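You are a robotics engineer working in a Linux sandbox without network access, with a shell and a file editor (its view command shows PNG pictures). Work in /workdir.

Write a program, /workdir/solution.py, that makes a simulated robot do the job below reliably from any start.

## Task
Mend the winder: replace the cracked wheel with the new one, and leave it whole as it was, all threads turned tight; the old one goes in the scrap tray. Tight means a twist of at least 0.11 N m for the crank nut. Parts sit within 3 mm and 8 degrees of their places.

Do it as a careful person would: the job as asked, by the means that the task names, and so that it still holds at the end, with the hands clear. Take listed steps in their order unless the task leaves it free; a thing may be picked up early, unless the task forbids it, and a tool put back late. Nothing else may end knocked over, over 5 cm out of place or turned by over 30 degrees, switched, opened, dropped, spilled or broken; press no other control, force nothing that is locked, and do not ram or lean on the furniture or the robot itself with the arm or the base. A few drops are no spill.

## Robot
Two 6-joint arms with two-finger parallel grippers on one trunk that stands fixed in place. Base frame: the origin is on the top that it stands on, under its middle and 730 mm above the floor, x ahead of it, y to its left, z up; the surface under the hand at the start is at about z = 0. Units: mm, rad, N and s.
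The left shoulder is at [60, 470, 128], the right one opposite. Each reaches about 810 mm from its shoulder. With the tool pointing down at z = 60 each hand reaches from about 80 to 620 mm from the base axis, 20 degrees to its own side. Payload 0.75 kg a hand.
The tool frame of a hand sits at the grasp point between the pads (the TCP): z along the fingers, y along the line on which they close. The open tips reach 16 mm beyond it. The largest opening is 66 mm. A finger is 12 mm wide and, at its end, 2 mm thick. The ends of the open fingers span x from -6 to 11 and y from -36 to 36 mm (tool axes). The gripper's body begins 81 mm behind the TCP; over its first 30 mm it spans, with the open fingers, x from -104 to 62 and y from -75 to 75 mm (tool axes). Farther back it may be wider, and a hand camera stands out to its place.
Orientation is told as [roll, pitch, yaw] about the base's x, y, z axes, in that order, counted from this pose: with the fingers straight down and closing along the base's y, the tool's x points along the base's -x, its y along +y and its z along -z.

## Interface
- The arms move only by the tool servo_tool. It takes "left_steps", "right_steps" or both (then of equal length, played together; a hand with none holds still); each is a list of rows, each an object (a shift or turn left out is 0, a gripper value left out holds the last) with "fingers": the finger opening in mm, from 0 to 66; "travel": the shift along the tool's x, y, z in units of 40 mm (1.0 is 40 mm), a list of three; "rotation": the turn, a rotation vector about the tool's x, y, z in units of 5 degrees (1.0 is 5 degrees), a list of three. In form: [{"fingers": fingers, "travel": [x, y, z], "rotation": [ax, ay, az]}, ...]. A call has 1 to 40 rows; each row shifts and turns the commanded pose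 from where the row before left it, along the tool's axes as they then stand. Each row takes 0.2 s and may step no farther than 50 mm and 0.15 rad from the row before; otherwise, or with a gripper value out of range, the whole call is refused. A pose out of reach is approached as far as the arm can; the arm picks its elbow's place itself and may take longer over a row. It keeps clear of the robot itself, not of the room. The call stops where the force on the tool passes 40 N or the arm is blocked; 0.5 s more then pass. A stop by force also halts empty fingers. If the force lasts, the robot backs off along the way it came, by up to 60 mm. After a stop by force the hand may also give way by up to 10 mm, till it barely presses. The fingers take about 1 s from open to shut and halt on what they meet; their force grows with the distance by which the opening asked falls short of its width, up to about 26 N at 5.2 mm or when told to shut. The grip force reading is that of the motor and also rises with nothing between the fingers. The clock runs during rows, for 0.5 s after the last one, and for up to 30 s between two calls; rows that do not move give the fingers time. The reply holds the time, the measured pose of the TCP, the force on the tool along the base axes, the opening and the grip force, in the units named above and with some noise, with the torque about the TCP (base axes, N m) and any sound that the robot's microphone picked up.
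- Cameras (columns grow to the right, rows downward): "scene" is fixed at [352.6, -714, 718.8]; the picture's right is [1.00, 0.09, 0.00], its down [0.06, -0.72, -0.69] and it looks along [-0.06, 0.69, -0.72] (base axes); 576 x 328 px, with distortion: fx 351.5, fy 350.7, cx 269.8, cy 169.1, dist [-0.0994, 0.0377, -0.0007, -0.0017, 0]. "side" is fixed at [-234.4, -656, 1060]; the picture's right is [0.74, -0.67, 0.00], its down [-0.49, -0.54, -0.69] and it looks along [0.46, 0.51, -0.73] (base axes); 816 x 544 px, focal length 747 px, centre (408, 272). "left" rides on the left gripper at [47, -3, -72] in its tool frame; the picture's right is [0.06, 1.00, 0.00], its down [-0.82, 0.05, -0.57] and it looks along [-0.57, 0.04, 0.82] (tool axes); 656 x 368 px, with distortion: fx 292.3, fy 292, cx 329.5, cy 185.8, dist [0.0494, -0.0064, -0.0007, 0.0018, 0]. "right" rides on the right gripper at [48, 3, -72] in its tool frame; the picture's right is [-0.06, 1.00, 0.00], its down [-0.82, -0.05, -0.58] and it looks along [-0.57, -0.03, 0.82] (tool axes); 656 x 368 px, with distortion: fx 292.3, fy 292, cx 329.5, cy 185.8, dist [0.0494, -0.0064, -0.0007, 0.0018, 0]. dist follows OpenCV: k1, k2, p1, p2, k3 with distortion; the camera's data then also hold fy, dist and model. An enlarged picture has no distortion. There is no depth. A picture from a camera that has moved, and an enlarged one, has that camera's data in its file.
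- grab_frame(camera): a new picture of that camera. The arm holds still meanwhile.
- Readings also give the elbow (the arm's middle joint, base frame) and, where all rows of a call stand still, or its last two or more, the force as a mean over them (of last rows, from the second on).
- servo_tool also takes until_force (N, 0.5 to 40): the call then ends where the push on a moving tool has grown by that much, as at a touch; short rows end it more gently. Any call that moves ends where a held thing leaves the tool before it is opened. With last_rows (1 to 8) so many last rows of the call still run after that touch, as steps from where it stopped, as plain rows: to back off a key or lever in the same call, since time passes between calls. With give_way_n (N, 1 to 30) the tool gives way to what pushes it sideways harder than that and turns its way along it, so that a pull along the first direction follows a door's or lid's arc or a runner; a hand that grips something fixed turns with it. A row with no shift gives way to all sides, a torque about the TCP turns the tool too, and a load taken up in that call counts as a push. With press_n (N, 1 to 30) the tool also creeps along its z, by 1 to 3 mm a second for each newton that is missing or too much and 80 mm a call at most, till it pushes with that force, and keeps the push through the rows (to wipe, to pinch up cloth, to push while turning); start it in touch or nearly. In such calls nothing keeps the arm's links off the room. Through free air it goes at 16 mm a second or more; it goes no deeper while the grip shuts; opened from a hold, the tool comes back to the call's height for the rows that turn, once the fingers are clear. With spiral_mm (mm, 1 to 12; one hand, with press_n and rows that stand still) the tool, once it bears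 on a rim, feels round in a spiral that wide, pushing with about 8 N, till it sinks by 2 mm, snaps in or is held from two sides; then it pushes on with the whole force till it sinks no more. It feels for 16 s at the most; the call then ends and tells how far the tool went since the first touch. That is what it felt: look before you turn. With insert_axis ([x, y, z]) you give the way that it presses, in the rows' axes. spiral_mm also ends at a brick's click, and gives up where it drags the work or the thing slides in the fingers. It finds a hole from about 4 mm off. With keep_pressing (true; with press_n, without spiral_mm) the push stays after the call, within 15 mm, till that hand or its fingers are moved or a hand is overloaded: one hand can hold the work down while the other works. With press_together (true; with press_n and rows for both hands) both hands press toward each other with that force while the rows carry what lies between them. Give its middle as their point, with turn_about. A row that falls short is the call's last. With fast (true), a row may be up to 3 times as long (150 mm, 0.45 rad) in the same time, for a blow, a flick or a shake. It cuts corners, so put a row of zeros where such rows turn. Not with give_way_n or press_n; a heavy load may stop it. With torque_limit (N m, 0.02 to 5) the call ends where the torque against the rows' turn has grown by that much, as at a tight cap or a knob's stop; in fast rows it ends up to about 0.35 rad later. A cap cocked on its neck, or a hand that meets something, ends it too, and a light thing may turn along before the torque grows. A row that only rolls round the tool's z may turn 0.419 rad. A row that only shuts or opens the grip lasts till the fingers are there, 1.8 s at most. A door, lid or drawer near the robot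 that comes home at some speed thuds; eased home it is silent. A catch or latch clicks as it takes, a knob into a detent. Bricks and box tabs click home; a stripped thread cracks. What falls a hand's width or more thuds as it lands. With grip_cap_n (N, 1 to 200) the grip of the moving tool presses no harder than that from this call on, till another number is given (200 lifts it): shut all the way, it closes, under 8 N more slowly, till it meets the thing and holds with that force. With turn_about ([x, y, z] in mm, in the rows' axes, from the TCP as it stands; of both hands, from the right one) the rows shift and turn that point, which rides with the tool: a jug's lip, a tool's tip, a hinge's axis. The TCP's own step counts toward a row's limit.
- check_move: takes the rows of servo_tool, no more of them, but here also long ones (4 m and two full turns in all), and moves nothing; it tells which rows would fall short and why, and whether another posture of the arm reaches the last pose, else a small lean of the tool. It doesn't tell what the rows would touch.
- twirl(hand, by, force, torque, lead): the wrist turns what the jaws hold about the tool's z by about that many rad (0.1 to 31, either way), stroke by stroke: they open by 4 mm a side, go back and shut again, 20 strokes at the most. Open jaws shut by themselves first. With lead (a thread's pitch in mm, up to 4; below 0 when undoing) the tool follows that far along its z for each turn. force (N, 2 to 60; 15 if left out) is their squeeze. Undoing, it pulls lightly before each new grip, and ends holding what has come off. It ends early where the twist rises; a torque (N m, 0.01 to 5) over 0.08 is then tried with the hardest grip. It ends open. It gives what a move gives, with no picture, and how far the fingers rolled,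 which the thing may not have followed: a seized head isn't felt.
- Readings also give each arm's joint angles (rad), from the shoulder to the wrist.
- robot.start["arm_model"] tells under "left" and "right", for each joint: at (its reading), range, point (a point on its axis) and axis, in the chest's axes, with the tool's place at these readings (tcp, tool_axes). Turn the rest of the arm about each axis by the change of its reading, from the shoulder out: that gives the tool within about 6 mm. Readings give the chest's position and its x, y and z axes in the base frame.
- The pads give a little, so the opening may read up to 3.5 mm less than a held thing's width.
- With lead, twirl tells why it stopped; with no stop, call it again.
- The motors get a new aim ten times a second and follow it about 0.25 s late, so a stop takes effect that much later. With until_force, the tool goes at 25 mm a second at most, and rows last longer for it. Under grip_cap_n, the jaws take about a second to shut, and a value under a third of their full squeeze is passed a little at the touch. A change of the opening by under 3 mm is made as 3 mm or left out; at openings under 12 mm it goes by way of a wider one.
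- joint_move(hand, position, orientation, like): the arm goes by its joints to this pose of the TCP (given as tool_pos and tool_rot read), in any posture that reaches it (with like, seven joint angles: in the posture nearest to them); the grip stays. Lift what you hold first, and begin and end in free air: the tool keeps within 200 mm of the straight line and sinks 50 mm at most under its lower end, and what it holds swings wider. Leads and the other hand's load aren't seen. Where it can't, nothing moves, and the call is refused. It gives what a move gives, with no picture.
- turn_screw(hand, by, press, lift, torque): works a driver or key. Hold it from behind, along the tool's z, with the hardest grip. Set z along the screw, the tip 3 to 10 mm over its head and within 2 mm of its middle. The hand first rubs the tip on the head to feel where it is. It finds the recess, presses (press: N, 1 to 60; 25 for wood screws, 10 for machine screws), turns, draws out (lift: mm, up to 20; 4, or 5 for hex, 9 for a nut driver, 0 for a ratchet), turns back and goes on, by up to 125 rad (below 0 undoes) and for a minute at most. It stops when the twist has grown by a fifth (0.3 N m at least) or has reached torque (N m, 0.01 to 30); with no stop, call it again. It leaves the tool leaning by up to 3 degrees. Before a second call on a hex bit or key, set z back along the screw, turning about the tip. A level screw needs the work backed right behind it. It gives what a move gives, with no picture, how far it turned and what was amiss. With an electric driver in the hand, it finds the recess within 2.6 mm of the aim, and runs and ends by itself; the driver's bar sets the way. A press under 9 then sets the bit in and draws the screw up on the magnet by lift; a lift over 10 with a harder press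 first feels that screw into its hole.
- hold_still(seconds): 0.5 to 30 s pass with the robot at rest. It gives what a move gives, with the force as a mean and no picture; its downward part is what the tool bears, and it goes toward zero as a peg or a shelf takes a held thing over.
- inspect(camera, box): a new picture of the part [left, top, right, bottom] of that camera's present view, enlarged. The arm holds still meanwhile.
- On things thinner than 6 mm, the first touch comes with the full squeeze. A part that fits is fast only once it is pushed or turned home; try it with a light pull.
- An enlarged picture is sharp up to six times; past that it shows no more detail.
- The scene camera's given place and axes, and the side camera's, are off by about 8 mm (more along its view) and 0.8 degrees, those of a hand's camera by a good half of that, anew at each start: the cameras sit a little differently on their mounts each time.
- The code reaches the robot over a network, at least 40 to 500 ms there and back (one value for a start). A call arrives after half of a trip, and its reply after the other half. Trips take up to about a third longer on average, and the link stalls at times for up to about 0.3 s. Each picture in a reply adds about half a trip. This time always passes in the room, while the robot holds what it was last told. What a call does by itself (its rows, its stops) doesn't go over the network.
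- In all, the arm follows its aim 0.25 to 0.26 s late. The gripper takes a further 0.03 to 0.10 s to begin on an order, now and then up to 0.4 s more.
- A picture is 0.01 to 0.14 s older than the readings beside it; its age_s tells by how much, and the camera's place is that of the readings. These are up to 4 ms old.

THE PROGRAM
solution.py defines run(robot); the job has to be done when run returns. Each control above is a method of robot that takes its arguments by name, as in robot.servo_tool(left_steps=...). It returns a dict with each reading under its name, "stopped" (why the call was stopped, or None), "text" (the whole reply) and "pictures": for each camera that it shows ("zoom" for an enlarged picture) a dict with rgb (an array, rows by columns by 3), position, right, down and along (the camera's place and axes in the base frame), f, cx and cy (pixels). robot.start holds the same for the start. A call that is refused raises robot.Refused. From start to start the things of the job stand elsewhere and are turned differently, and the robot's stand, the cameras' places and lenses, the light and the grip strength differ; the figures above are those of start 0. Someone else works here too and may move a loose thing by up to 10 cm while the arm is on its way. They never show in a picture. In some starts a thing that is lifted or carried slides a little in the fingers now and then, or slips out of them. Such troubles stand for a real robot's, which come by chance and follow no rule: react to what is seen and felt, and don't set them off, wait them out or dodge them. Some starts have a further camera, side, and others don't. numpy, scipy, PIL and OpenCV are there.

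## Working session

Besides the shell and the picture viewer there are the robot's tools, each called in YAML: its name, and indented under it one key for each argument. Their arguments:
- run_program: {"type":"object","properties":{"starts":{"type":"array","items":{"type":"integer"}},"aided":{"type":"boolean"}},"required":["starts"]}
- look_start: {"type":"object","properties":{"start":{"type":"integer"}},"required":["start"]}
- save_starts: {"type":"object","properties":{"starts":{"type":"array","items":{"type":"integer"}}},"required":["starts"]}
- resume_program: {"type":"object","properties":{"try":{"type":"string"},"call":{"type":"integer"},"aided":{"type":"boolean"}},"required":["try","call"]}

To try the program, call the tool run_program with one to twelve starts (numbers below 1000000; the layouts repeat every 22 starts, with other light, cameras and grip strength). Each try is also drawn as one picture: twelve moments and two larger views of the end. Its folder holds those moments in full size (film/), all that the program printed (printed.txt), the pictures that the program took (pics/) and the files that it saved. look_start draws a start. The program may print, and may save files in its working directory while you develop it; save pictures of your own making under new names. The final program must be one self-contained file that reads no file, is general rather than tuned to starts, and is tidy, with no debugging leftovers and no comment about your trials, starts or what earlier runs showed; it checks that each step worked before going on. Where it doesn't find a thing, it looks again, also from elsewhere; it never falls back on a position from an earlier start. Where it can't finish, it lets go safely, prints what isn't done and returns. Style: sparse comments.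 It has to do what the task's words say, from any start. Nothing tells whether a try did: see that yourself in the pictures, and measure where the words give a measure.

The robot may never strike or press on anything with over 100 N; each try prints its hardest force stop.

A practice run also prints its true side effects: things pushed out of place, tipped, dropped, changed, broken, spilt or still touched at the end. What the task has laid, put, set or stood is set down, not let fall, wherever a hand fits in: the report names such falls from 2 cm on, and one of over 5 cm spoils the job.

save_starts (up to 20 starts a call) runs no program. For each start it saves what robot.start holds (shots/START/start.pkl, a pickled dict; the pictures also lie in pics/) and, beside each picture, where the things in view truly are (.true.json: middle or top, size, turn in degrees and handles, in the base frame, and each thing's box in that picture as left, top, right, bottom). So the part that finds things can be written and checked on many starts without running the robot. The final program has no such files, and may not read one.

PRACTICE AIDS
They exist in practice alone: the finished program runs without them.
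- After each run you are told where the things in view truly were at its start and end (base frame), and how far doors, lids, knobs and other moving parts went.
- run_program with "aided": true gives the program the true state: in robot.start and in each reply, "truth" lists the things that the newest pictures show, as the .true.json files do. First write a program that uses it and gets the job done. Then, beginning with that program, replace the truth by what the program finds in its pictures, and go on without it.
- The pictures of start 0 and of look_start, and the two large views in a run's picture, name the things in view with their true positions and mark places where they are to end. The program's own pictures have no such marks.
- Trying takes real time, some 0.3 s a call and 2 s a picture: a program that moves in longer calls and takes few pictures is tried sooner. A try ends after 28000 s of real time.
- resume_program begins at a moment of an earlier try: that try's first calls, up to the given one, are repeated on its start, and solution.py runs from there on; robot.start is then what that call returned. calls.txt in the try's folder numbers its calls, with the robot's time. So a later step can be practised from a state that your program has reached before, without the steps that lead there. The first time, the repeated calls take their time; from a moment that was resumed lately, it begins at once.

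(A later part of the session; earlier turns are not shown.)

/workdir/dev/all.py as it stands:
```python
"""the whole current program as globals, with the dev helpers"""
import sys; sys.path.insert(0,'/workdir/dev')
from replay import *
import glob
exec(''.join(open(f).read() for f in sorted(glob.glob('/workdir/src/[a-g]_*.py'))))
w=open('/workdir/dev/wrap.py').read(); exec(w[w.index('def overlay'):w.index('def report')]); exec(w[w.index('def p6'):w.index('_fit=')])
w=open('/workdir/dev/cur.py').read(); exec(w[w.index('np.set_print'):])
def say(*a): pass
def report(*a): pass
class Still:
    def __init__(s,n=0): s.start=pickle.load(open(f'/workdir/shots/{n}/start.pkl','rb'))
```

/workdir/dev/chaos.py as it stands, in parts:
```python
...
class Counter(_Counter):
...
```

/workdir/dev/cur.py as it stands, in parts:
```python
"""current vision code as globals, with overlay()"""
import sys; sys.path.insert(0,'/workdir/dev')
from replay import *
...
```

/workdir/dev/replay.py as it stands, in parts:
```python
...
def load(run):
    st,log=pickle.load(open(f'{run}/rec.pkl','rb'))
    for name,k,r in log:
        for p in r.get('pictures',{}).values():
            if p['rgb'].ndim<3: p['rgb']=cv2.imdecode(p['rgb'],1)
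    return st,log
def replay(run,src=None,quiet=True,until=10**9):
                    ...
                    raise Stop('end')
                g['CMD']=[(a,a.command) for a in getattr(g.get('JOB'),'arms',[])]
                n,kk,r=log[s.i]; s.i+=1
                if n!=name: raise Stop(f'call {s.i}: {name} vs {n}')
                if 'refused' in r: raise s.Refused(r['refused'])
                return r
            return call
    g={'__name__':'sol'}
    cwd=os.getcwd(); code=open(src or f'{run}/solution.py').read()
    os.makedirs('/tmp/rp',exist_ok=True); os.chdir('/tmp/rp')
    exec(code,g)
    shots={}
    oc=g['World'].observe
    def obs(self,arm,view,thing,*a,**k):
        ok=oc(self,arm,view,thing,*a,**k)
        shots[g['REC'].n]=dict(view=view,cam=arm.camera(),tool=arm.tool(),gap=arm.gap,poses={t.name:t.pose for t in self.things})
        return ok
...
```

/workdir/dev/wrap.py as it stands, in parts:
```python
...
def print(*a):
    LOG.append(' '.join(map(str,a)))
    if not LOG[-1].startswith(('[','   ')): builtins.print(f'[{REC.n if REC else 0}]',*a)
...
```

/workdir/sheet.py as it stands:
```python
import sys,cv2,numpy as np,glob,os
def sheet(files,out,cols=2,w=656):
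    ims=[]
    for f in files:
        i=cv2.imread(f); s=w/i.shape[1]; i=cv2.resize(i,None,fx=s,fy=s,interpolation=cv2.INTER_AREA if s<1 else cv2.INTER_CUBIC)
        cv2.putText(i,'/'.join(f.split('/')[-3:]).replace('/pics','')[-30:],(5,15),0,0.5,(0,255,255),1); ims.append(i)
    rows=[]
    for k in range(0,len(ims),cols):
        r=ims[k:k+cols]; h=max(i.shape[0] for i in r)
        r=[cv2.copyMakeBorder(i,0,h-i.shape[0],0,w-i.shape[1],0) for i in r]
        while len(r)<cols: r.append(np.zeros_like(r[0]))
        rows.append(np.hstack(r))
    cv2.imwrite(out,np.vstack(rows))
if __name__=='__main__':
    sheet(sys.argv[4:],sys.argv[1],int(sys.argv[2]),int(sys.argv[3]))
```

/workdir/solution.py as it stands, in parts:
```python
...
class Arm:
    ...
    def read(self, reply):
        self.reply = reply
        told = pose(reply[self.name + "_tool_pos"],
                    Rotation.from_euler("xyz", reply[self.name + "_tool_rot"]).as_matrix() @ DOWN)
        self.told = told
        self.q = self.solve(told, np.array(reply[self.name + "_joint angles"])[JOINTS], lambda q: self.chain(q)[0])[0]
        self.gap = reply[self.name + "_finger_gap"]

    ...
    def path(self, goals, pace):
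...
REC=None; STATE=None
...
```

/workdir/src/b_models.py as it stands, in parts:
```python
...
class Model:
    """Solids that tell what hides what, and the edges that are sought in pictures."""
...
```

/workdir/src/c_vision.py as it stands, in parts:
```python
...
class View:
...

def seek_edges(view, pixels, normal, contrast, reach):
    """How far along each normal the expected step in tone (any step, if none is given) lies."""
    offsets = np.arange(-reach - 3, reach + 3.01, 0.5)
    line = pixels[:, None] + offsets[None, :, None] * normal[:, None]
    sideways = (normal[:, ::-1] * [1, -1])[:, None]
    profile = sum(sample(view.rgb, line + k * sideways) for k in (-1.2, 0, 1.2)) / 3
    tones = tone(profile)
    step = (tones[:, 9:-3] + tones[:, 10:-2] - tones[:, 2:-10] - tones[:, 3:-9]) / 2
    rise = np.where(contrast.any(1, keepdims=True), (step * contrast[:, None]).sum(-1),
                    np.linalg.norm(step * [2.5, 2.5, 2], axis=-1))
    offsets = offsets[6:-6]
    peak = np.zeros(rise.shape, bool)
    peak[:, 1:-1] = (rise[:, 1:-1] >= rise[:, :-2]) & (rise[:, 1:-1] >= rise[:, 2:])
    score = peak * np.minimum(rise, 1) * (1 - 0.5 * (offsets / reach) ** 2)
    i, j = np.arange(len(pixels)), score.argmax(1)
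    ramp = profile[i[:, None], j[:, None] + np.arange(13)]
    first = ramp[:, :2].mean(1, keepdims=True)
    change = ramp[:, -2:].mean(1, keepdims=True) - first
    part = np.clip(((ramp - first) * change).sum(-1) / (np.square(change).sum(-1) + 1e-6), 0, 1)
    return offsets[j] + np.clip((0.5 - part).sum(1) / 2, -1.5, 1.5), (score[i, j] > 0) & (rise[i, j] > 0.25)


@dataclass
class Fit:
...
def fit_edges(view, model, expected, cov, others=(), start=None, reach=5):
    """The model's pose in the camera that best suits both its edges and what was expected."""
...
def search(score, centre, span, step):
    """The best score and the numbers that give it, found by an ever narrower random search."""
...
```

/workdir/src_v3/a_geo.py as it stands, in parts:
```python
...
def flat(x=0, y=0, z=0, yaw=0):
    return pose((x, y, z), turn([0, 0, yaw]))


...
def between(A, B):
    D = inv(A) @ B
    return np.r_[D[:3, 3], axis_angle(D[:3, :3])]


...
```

```bash
cd /workdir; cat > dev/t50.py <<'EOF'
"""shares of all looks by step and kind"""
import glob,re,collections,sys,numpy as np
D=collections.defaultdict(list)
for d in sorted(sum((glob.glob(f'/workdir/runs/{r}_start*') for r in sys.argv[1:]),[])):
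    step=None;k=collections.Counter()
    for l in open(d+'/log.txt'):
        m=re.search(r'===== (.*)',l)
        if m: step=m[1];k.clear()
        m=re.match(r'\[(\d+) .*see (.*): n (\d+) share ([\d.]+)',l)
        if m:
            k[m[2]]+=1
            D[step,m[2],min(k[m[2]],3) if m[2]!='nut' else 0].append((float(m[4]),int(m[3]),d.split('start')[1]+':'+m[1]))
for key,v in D.items():
    v.sort()
    print(key,len(v),'med',v[len(v)//2][0],'nmin',min(x[1] for x in v),' '.join(f'{s}/{n}@{w}' for s,n,w in v[:5]))
EOF
python3 dev/t50.py 041 043
```

```text
('find the winder', 'mount', 1) 24 med 0.99 nmin 69 0.7/69@152:3 0.79/72@160:3 0.89/83@150:3 0.91/84@149:3 0.92/81@155:3
('find the winder', 'mount', 2) 24 med 0.92 nmin 55 0.55/55@155:6 0.69/59@141:6 0.71/65@159:6 0.71/68@144:6 0.79/69@148:6
('find the winder', 'winder', 1) 24 med 0.97 nmin 220 0.89/220@154:8 0.92/245@155:12 0.93/325@158:8 0.93/367@148:8 0.94/257@147:8
('find the winder', 'winder', 2) 24 med 0.95 nmin 158 0.82/158@154:10 0.86/167@161:10 0.88/166@148:10 0.93/181@160:10 0.94/179@140:10
('take the nut off', 'winder', 1) 24 med 0.97 nmin 93 0.95/93@147:13 0.95/93@154:13 0.95/140@159:15 0.95/149@149:13 0.96/148@143:13
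('take the nut off', 'nut', 0) 193 med 0.83 nmin 32 0.33/32@147:68 0.69/66@158:19 0.7/67@154:44 0.71/68@154:34 0.71/68@158:56
('take the nut off', 'held nut', 1) 23 med 0.84 nmin 55 0.68/55@154:68 0.72/59@155:69 0.74/60@147:78 0.77/58@156:61 0.78/64@148:65
('take the crank off', 'winder', 1) 24 med 0.94 nmin 146 0.89/175@161:65 0.9/167@148:72 0.92/168@156:68 0.93/159@158:90 0.93/168@160:70
('take the crank off', 'crank', 1) 24 med 0.97 nmin 83 0.93/84@161:66 0.93/86@162:68 0.93/87@154:81 0.94/83@141:76 0.94/84@140:74
('take the crank off', 'crank', 2) 24 med 0.94 nmin 75 0.91/79@147:95 0.91/99@140:77 0.91/99@157:75 0.91/108@150:74 0.92/100@146:68
('take the crank off', 'held crank', 1) 24 med 0.91 nmin 18 0.17/18@145:74 0.71/66@154:90 0.88/94@162:79 0.89/90@149:95 0.89/94@161:76
('take the cracked wheel off', 'winder', 1) 10 med 0.95 nmin 153 0.87/162@148:89 0.89/198@150:89 0.9/194@149:103 0.94/199@162:86 0.95/153@160:91
('take the cracked wheel off', 'winder', 2) 10 med 0.95 nmin 63 0.78/71@161:85 0.9/65@142:89 0.91/69@160:93 0.94/63@148:91 0.95/69@150:91
('take the cracked wheel off', 'cracked wheel', 1) 24 med 0.93 nmin 73 0.64/73@161:90 0.83/87@147:114 0.89/91@154:101 0.89/101@143:94 0.9/92@157:89
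('put the cracked wheel in the tray', 'held cracked wheel', 1) 24 med 0.99 nmin 54 0.6/57@154:116 0.72/54@156:114 0.91/82@152:120 0.95/84@161:102 0.95/88@147:128
('put the cracked wheel in the tray', 'cracked wheel', 1) 24 med 0.96 nmin 88 0.74/97@154:121 0.79/102@156:119 0.82/89@147:133 0.84/102@144:149 0.86/88@158:148
('fit the new wheel', 'new wheel', 1) 32 med 0.98 nmin 53 0.93/136@141:135 0.94/143@150:126 0.94/146@147:137 0.94/151@148:210 0.95/142@156:123
('fit the new wheel', 'new wheel', 2) 32 med 0.99 nmin 3 0.02/3@148:229 0.93/105@158:155 0.96/107@141:138 0.97/113@150:129 0.97/114@142:118
('fit the new wheel', 'new wheel', 3) 61 med 1.0 nmin 28 0.91/90@148:262 0.94/98@160:154 0.95/38@161:115 0.95/97@158:180 0.95/100@153:175
('fit the new wheel', 'winder', 1) 31 med 0.91 nmin 27 0.37/27@154:185 0.37/28@154:159 0.47/34@154:136 0.47/35@154:209 0.47/35@154:233
('fit the new wheel', 'held new wheel', 1) 23 med 1.0 nmin 91 0.99/91@160:137 1.0/91@153:163 1.0/93@155:145 1.0/94@149:152 1.0/97@162:128
('fit the crank', 'winder', 1) 24 med 1.0 nmin 139 0.95/139@153:177 0.96/142@148:264 0.97/144@158:182 0.97/151@144:179 0.97/154@145:167
('fit the crank', 'crank', 1) 24 med 0.83 nmin 2 0.02/2@163:183 0.74/88@142:148 0.74/88@149:192 0.75/89@161:141 0.77/92@153:181
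('fit the crank', 'winder', 2) 23 med 1.0 nmin 77 0.97/101@145:211 0.99/90@162:155 0.99/129@161:151 1.0/77@155:176 1.0/82@153:188
('fit the crank', 'held crank', 1) 23 med 0.85 nmin 82 0.78/82@158:194 0.78/83@155:177 0.81/86@145:212 0.82/86@151:176 0.82/89@162:156
('fit the crank', 'crank', 2) 23 med 0.83 nmin 66 0.76/90@141:183 0.81/88@153:202 0.81/88@155:196 0.81/88@158:209 0.82/89@146:183
('start the nut on its thread', 'nut', 0) 26 med 0.91 nmin 65 0.68/65@148:292 0.72/69@147:220 0.77/74@150:194 0.8/77@155:200 0.81/78@141:186
('start the nut on its thread', 'winder', 1) 23 med 0.98 nmin 100 0.94/129@142:204 0.97/117@148:300 0.97/122@159:178 0.97/123@141:192 0.97/123@146:192
('start the nut on its thread', 'held nut', 1) 23 med 0.89 nmin 62 0.79/64@147:231 0.8/63@159:181 0.81/62@158:221 0.84/66@160:201 0.85/68@151:202
('tighten the nut', 'nut', 0) 184 med 0.92 nmin 75 0.78/75@146:211 0.8/77@158:245 0.81/78@146:272 0.81/78@158:240 0.81/78@159:229
('set the crank as it stood', 'winder', 1) 23 med 0.95 nmin 155 0.9/186@161:256 0.93/170@162:257 0.93/172@159:266 0.93/181@148:397 0.94/155@149:322
('set the crank as it stood', 'crank', 1) 22 med 0.92 nmin 61 0.84/63@145:336 0.85/68@157:278 0.86/64@162:258 0.86/66@161:257 0.87/61@140:276
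('find the winder', 'mount', 3) 8 med 0.71 nmin 49 0.51/49@155:10 0.63/63@155:8 0.71/61@141:8 0.71/67@144:10 0.71/67@144:8
('take the cracked wheel off', 'held cracked wheel', 1) 10 med 0.99 nmin 90 0.96/90@156:91 0.99/94@146:87 0.99/98@144:113 0.99/99@141:99 0.99/100@145:95
('take the cracked wheel off', 'cracked wheel', 2) 10 med 0.98 nmin 146 0.93/156@145:106 0.95/146@158:124 0.95/156@163:114 0.97/155@156:100 0.97/158@141:108
('take the cracked wheel off', 'cracked wheel', 3) 13 med 0.99 nmin 0 0.0/0@157:107 0.96/106@158:130 0.97/108@158:127 0.97/112@156:103 0.99/96@157:110
('fit the crank', 'held crank', 2) 4 med 0.85 nmin 78 0.82/78@142:170 0.83/86@145:224 0.85/91@155:190 0.93/95@149:212
('fit the crank', 'held crank', 3) 2 med 0.93 nmin 88 0.89/88@142:177 0.93/92@142:183
('get back the part that fell', 'cracked wheel', 1) 5 med 0.32 nmin 29 0.28/29@148:113 0.32/46@148:128 0.32/46@148:151 0.88/123@143:105 0.94/148@153:92
('get back the part that fell', 'cracked wheel', 2) 5 med 0.33 nmin 25 0.19/25@148:113 0.31/43@148:128 0.33/46@148:151 0.87/105@143:108 0.95/90@153:95
('get back the part that fell', 'held cracked wheel', 1) 3 med 0.97 nmin 64 0.65/64@148:174 0.97/89@153:101 0.98/103@143:117
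('put the cracked wheel in the tray', 'cracked wheel', 2) 3 med 0.98 nmin 114 0.91/150@153:123 0.98/114@148:187 1.0/123@143:129
('put the cracked wheel in the tray', 'cracked wheel', 3) 4 med 0.98 nmin 98 0.85/98@153:146 0.95/122@143:146 0.98/117@153:126 0.99/121@148:206
('take the crank off', 'held crank', 2) 1 med 0.22 nmin 23 0.22/23@145:75
('get back the part that fell', 'crank', 1) 1 med 0.95 nmin 103 0.95/103@145:183
('get back the part that fell', 'crank', 2) 1 med 0.95 nmin 77 0.95/77@145:186
('get back the part that fell', 'held crank', 1) 1 med 1.0 nmin 58 1.0/58@145:194
('take the crank off', 'winder', 2) 3 med 0.95 nmin 172 0.95/172@154:77 0.95/181@147:88 0.97/198@155:78
('take the crank off', 'winder', 3) 3 med 0.91 nmin 146 0.91/146@154:80 0.91/147@147:91 0.97/164@155:81
('fit the new wheel', 'held new wheel', 2) 4 med 1.0 nmin 93 1.0/93@149:160 1.0/98@150:148 1.0/99@156:143 1.0/102@147:161
('fit the new wheel', 'held new wheel', 3) 2 med 1.0 nmin 93 0.99/103@147:169 1.0/93@149:174
('start the nut on its thread', 'held nut', 2) 2 med 0.98 nmin 65 0.81/65@147:238 0.98/80@152:197
('get back the part that fell', 'cracked wheel', 3) 31 med 0.31 nmin 4 0.03/4@148:134 0.17/17@148:140 0.2/19@148:153 0.22/19@148:115 0.22/20@148:138
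('get back the part that fell', 'new wheel', 1) 1 med 0.97 nmin 156 0.97/156@148:224
('start the nut on its thread', 'held nut', 3) 1 med 0.98 nmin 80 0.98/80@152:201
('put the cracked wheel in the tray', 'held cracked wheel', 2) 1 med 0.99 nmin 96 0.99/96@153:141
('fit the new wheel', 'winder', 2) 8 med 0.47 nmin 28 0.37/28@154:159 0.39/28@154:185 0.47/34@154:136 0.47/35@154:209 0.47/35@154:233
('let go', 'held new wheel', 1) 8 med 1.0 nmin 103 0.99/106@154:139 1.0/103@154:306 1.0/106@154:283 1.0/107@154:162 1.0/107@154:236
('check on the winder', 'winder', 1) 8 med 0.96 nmin 208 0.95/208@154:291 0.95/211@154:220 0.96/210@154:170 0.96/210@154:196 0.96/210@154:267
('get back the part that fell', 'nut', 0) 3 med 0.81 nmin 62 0.65/62@158:76 0.81/78@158:70 0.85/82@158:73
('get back the part that fell', 'held nut', 1) 1 med 0.68 nmin 52 0.68/52@158:83
('fit the crank', 'crank', 3) 2 med 0.98 nmin 97 0.82/97@163:212 0.98/117@163:190
```

```bash
cd /workdir; python3 sheet.py pics/a.png 2 760 runs/043_start155/ov/006_mount.jpg runs/043_start155/ov/008_mount.jpg runs/043_start155/ov/010_mount.jpg runs/041_start141/ov/008_mount.jpg runs/043_start154/ov/116_held_cracked_wheel.jpg runs/041_start147/ov/147_winder.jpg; grep mount runs/043_start155/log.txt runs/041_start141/log.txt
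```

```text
runs/043_start155/log.txt:[3 6s] see mount: n 81 share 0.92 d [ 7.5  0.3 -5.5] [0.  0.1 0. ] sd [0.  0.1 0.2] [0.1 0.2 0.1]
runs/043_start155/log.txt:[6 12s] see mount: n 55 share 0.55 d [-4.8  3.6  8.5] [ 0.1 -0.  -0. ] sd [0.1 0.1 0.3] [0.1 0.2 0.2]
runs/043_start155/log.txt:[8 15s] see mount: n 63 share 0.63 d [-5.1  3.4  7.8] [ 0.1 -0.  -0.2] sd [0.1 0.1 0.3] [0.1 0.2 0.1]
runs/043_start155/log.txt:[10 18s] see mount: n 49 share 0.51 d [-1.4  0.6 -0.6] [ 0.1 -0.  -0.1] sd [0.1 0.1 0.3] [0.2 0.2 0.2]
runs/041_start141/log.txt:[3 6s] see mount: n 99 share 0.99 d [ 0.6  3.  10.5] [-0.1 -0.   0.3] sd [0.1 0.1 0.2] [0.1 0.1 0.1]
runs/041_start141/log.txt:[6 11s] see mount: n 59 share 0.69 d [  5.1  -0.4 -11. ] [-0.1 -0.   0. ] sd [0.1 0.1 0.3] [0.2 0.2 0.2]
runs/041_start141/log.txt:[8 12s] see mount: n 61 share 0.71 d [  5.1  -0.3 -11. ] [-0.1 -0.   0. ] sd [0.1 0.1 0.3] [0.2 0.2 0.2]
runs/041_start141/log.txt:[10 14s] see mount: n 63 share 0.73 d [  5.   -0.4 -11.5] [-0.1 -0.   0. ] sd [0.1 0.1 0.3] [0.2 0.2 0.2]
```

View /workdir/pics/a.png

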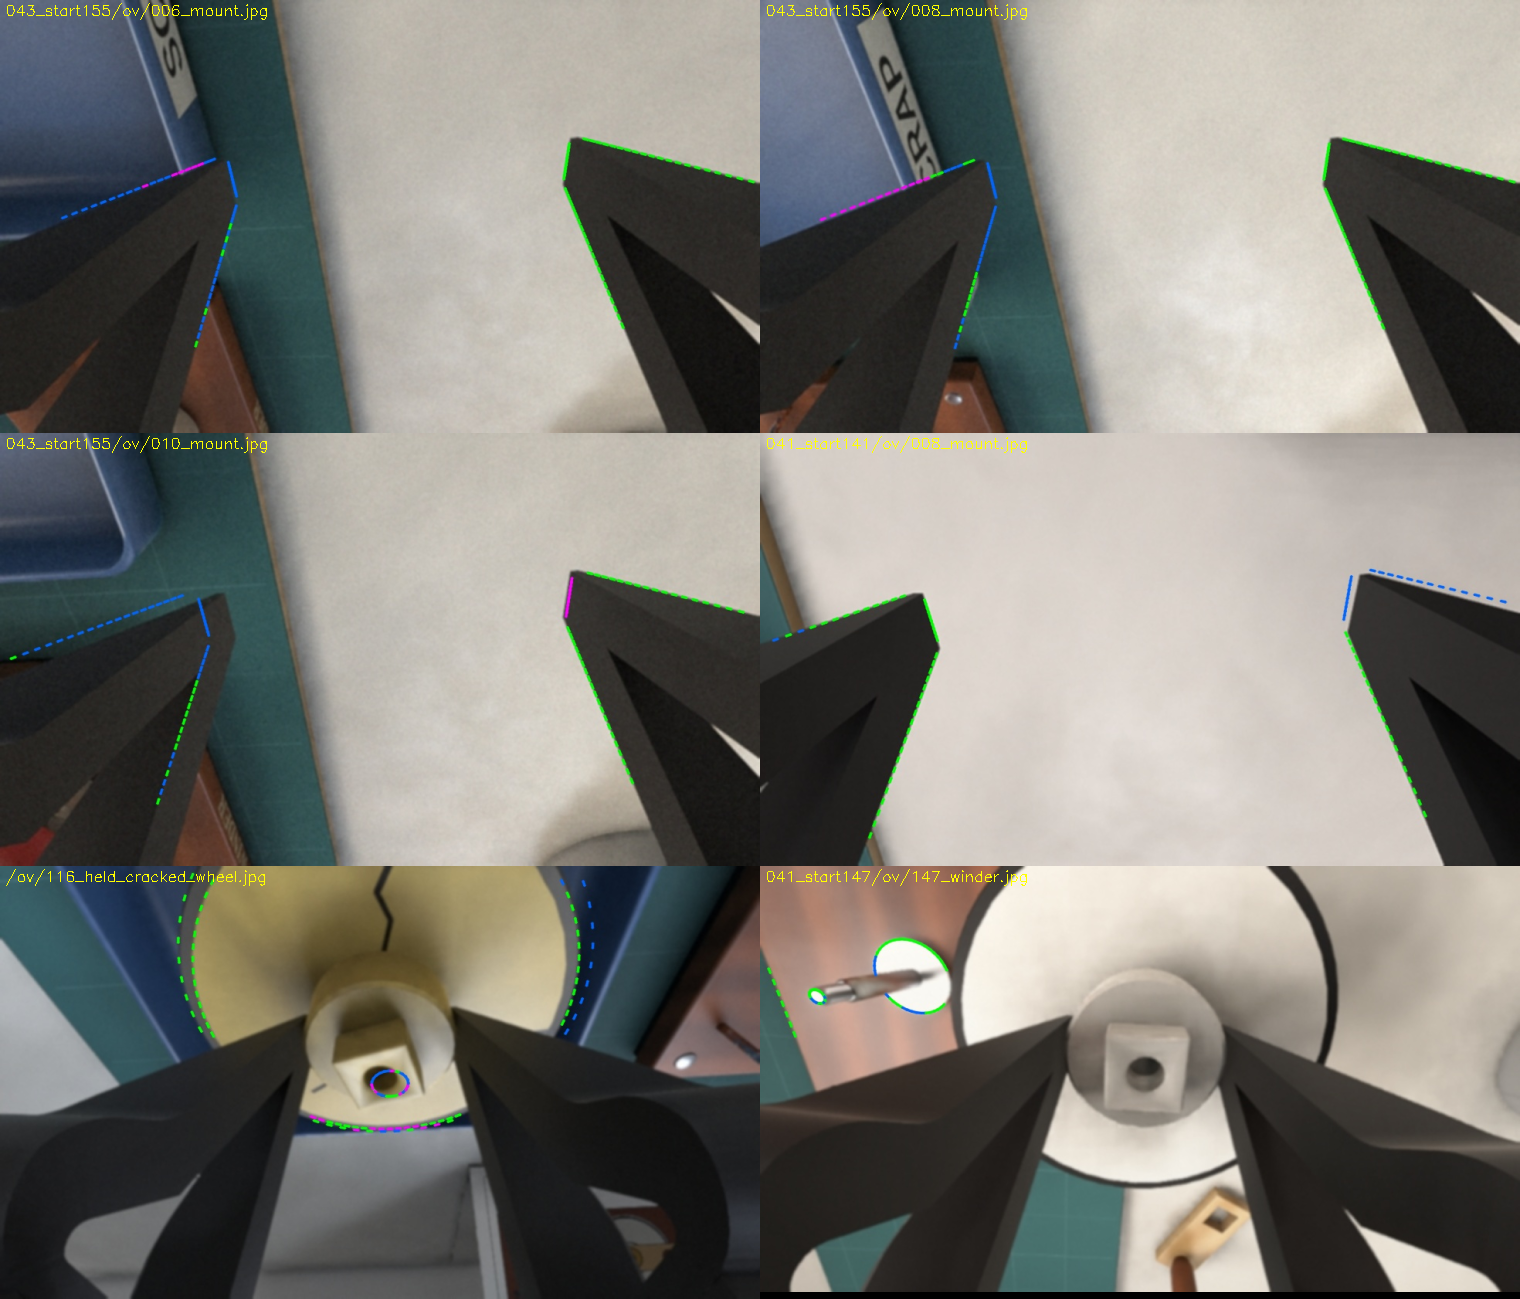

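```bash
cd /workdir; nproc; free -g | head -2; cat dev/cur.py; cat > dev/t51.py <<'EOF'
"""collect the arguments of all best_fit / finger fits of a run"""
import sys; sys.path.insert(0,'/workdir/dev')
from replay import *
import replay as R, builtins
run=sys.argv[1]
src=open(f'{run}/solution.py').read()
src+='''
CASES=[]
_bf=best_fit
def best_fit(view,model,expected,cov,others,reach,starts=()):
    f=_bf(view,model,expected,cov,others,reach,starts)
    P=lambda m:dict(m.__dict__)
    v={k:x for k,x in view.__dict__.items() if k not in('rgb','tones','clear')}
    CASES.append(dict(n=REC.n,view=v,clear=cv2.imencode('.png',(view.clear*255).astype(np.uint8))[1],model=P(model),expected=expected,cov=cov,others=[(P(m),T) for m,T in others],reach=reach,starts=list(starts),pose=f.pose,count=f.count,share=f.share,tag=None,fit=id(f)))
    KEEP.append(f)
    return f
KEEP=[]
def report(tag,f):
    for c in CASES[-1:]:
        if c['fit']==id(f): c['tag']=tag
'''
name=os.path.basename(run)
open(f'/tmp/src_{name}.py','w').write(src)
g,_=replay(run,src=f'/tmp/src_{name}.py')
cases=[c for c in g['CASES'] if c['tag']]
pickle.dump(cases,open(f'/tmp/cases_{name}.pkl','wb'))
print(name,len(cases))
EOF
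time (ls -d /workdir/runs/04[13]_start* | OMP_NUM_THREADS=1 OPENBLAS_NUM_THREADS=1 xargs -P 4 -n 1 python3 dev/t51.py)
```

```text
2
               total        used        free      shared  buff/cache   available
Mem:               3           0           3           0           0           3
"""current vision code as globals, with overlay()"""
import sys; sys.path.insert(0,'/workdir/dev')
from replay import *
exec(''.join(open('/workdir/src/'+f).read() for f in ('a_geo.py','b_models.py','c_vision.py')))
w=open('/workdir/dev/wrap.py').read(); exec(w[w.index('def overlay'):w.index('def report')]); exec(w[w.index('def p6'):w.index('_fit=')])
np.set_printoptions(precision=2,suppress=True,linewidth=200)
def sheet(ims,cols=3,w=500,out='/workdir/pics/a.png'):
    ims=[cv2.resize(i,(w,int(i.shape[0]*w/i.shape[1])),interpolation=cv2.INTER_AREA) for i in ims]
    h=max(i.shape[0] for i in ims); ims=[np.pad(i,((0,h-i.shape[0]),(0,0),(0,0))) for i in ims]
    while len(ims)%cols: ims.append(ims[0]*0)
    cv2.imwrite(out,np.vstack([np.hstack(ims[i:i+cols]) for i in range(0,len(ims),cols)]))
def shots_of(run,until=10**9):
    f=f'/tmp/shots_{os.path.basename(run)}.pkl'
    if not os.path.exists(f):
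        g,S=replay(run,until=until)
        pickle.dump({n:dict(s,view=s['view'].__dict__) for n,s in S.items()},open(f,'wb'))
    S=pickle.load(open(f,'rb'))
    for s in S.values():
        v=View.__new__(View); v.__dict__=s['view']; s['view']=v
    return S
041_start140 45
041_start142 48
041_start141 46
041_start143 51
041_start144 46
041_start146 46
041_start147 49
041_start145 53
041_start149 48
041_start151 48
041_start150 46
043_start152 48
041_start148 92
043_start153 50
043_start155 46
043_start156 47
043_start157 51
043_start159 45
043_start160 45
043_start158 50
043_start154 77
043_start161 45
043_start162 45
043_start163 48
real	4m21.963s
user	8m19.209s
sys	0m7.709s
```

```bash
cd /workdir; cat > dev/cases.py <<'EOF'
exec(open('/workdir/dev/all.py').read())
def M(d):
    m=Model(); m.__dict__.update(d); return m
def cases(runs='04[13]*',want=lambda c:True):
    for f in sorted(glob.glob(f'/tmp/cases_{runs}.pkl')):
        name=os.path.basename(f)[6:-4]
        cs=[c for c in pickle.load(open(f,'rb')) if want(c)]
        if not cs: continue
        st,log=pickle.load(open(f'/workdir/runs/{name}/rec.pkl','rb'))
        log=[l for l in log if 'refused' not in l[2]]
        for c in cs:
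            p=list(log[c['n']-1][2]['pictures'].values())[0]
            v=View(dict(p,rgb=cv2.imdecode(p['rgb'],1))); v.clear=cv2.imdecode(c['clear'],0).astype(np.float32)/255
            yield dict(c,view=v,model=M(c['model']),others=[(M(m),T) for m,T in c['others']],id=name[9:]+':'+str(c['n']))
EOF
cat > dev/t52.py <<'EOF'
exec(open('/workdir/dev/cases.py').read())
import inspect,collections
code=open('/workdir/src/c_vision.py').read()
code=code[code.index('def seek_edges'):code.index('@dataclass')].replace('> 0.25','> TH')
exec(code)
out=collections.defaultdict(list)
rng=np.random.default_rng(0)
for k,c in enumerate(cases(sys.argv[1],lambda c:c['share']>0.35 and (c['tag']!='nut' or c['n']%4==0))):
    a=rng.uniform(0,6.28); d=3.2*max(c['reach'],4)
    wrong=c['pose']@flat(d*np.cos(a),d*np.sin(a))
    row=[]
    for TH in (0.25,0.14):
        f=fit_edges(c['view'],c['model'],c['expected'],c['cov'],c['others'],c['pose'],2)
        w=fit_edges(c['view'],c['model'],wrong,c['cov'],c['others'],None,c['reach'])
        far=np.linalg.norm(between(w.pose,c['pose'])[:3])>4
        row+=[f.share,w.share*far*(w.count>=20),np.linalg.norm(between(f.pose,c['pose'])[:3])]
    out[c['tag']].append((row,c['id']))
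pickle.dump(dict(out),open(f'/tmp/t52_{sys.argv[1][:3]}.pkl','wb'))
EOF
export OMP_NUM_THREADS=1 OPENBLAS_NUM_THREADS=1; (python3 dev/t52.py '041*' & python3 dev/t52.py '043*'; wait); python3 - <<'EOF'
import pickle,numpy as np
np.set_printoptions(precision=2,suppress=True,linewidth=200)
A,B=[pickle.load(open(f'/tmp/t52_{r}.pkl','rb')) for r in ('041','043')]
for k in A:
    v=A[k]+B.get(k,[]); a=np.array([x[0] for x in v])
    print(k,len(a))
    for j in (0,3): print('   true low',np.sort(a[:,j])[:6],'med',np.median(a[:,j]).round(2),' wrong high',np.sort(a[:,j+1])[-6:],' moved',np.sort(a[:,j+2])[-3:])
EOF
```

```text
winder 262
   true low [0.37 0.37 0.37 0.39 0.47 0.47] med 0.96  wrong high [0.38 0.39 0.41 0.44 0.44 0.45]  moved [0.03 0.04 0.04]
   true low [0.56 0.56 0.57 0.57 0.82 0.87] med 0.97  wrong high [0.38 0.4  0.41 0.43 0.44 0.45]  moved [0.23 0.35 0.35]
held nut 50
   true low [0.66 0.68 0.72 0.73 0.77 0.77] med 0.85  wrong high [0.   0.   0.   0.   0.42 0.43]  moved [0.08 0.18 1.79]
   true low [0.68 0.68 0.72 0.74 0.78 0.8 ] med 0.87  wrong high [0.43 0.44 0.45 0.46 0.5  0.54]  moved [0.3  0.3  1.76]
crank 121
   true low [0.73 0.74 0.75 0.76 0.76 0.76] med 0.92  wrong high [0.64 0.66 0.67 0.71 0.8  0.83]  moved [0.46 0.5  0.57]
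   true low [0.75 0.76 0.77 0.77 0.78 0.8 ] med 0.93  wrong high [0.64 0.67 0.68 0.7  0.83 0.85]  moved [0.46 0.66 1.31]
held crank 53
   true low [0.71 0.75 0.79 0.79 0.8  0.8 ] med 0.89  wrong high [0.33 0.34 0.38 0.39 0.39 0.43]  moved [0.33 0.78 1.01]
   true low [0.72 0.8  0.8  0.82 0.82 0.83] med 0.9  wrong high [0.28 0.32 0.33 0.38 0.39 0.45]  moved [0.19 0.72 1.01]
cracked wheel 92
   true low [0.33 0.39 0.39 0.4  0.41 0.44] med 0.95  wrong high [0.15 0.16 0.18 0.19 0.22 0.38]  moved [0.64 1.22 1.58]
   true low [0.38 0.39 0.42 0.44 0.44 0.45] med 0.96  wrong high [0.18 0.19 0.21 0.23 0.27 0.39]  moved [0.82 1.63 1.94]
held cracked wheel 38
   true low [0.56 0.67 0.72 0.84 0.91 0.91] med 0.99  wrong high [0. 0. 0. 0. 0. 0.]  moved [0.1  1.09 1.35]
   true low [0.62 0.68 0.72 0.84 0.91 0.91] med 0.99  wrong high [0. 0. 0. 0. 0. 0.]  moved [0.35 1.09 1.35]
new wheel 125
   true low [0.91 0.93 0.93 0.94 0.94 0.94] med 0.99  wrong high [0.   0.   0.   0.   0.19 0.2 ]  moved [0.03 0.04 0.04]
   true low [0.91 0.93 0.93 0.94 0.94 0.94] med 0.99  wrong high [0.   0.   0.   0.   0.19 0.21]  moved [0.03 0.04 0.04]
held new wheel 37
   true low [0.99 0.99 0.99 1.   1.   1.  ] med 1.0  wrong high [0. 0. 0. 0. 0. 0.]  moved [0. 0. 0.]
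   true low [0.99 0.99 0.99 1.   1.   1.  ] med 1.0  wrong high [0. 0. 0. 0. 0. 0.]  moved [0. 0. 0.]
nut 92
   true low [0.67 0.67 0.7  0.71 0.71 0.73] med 0.88  wrong high [0.25 0.3  0.3  0.31 0.36 0.38]  moved [0.13 0.17 0.2 ]
   true low [0.65 0.73 0.74 0.74 0.75 0.76] med 0.9  wrong high [0.41 0.43 0.49 0.49 0.49 0.55]  moved [0.14 0.18 0.58]
```

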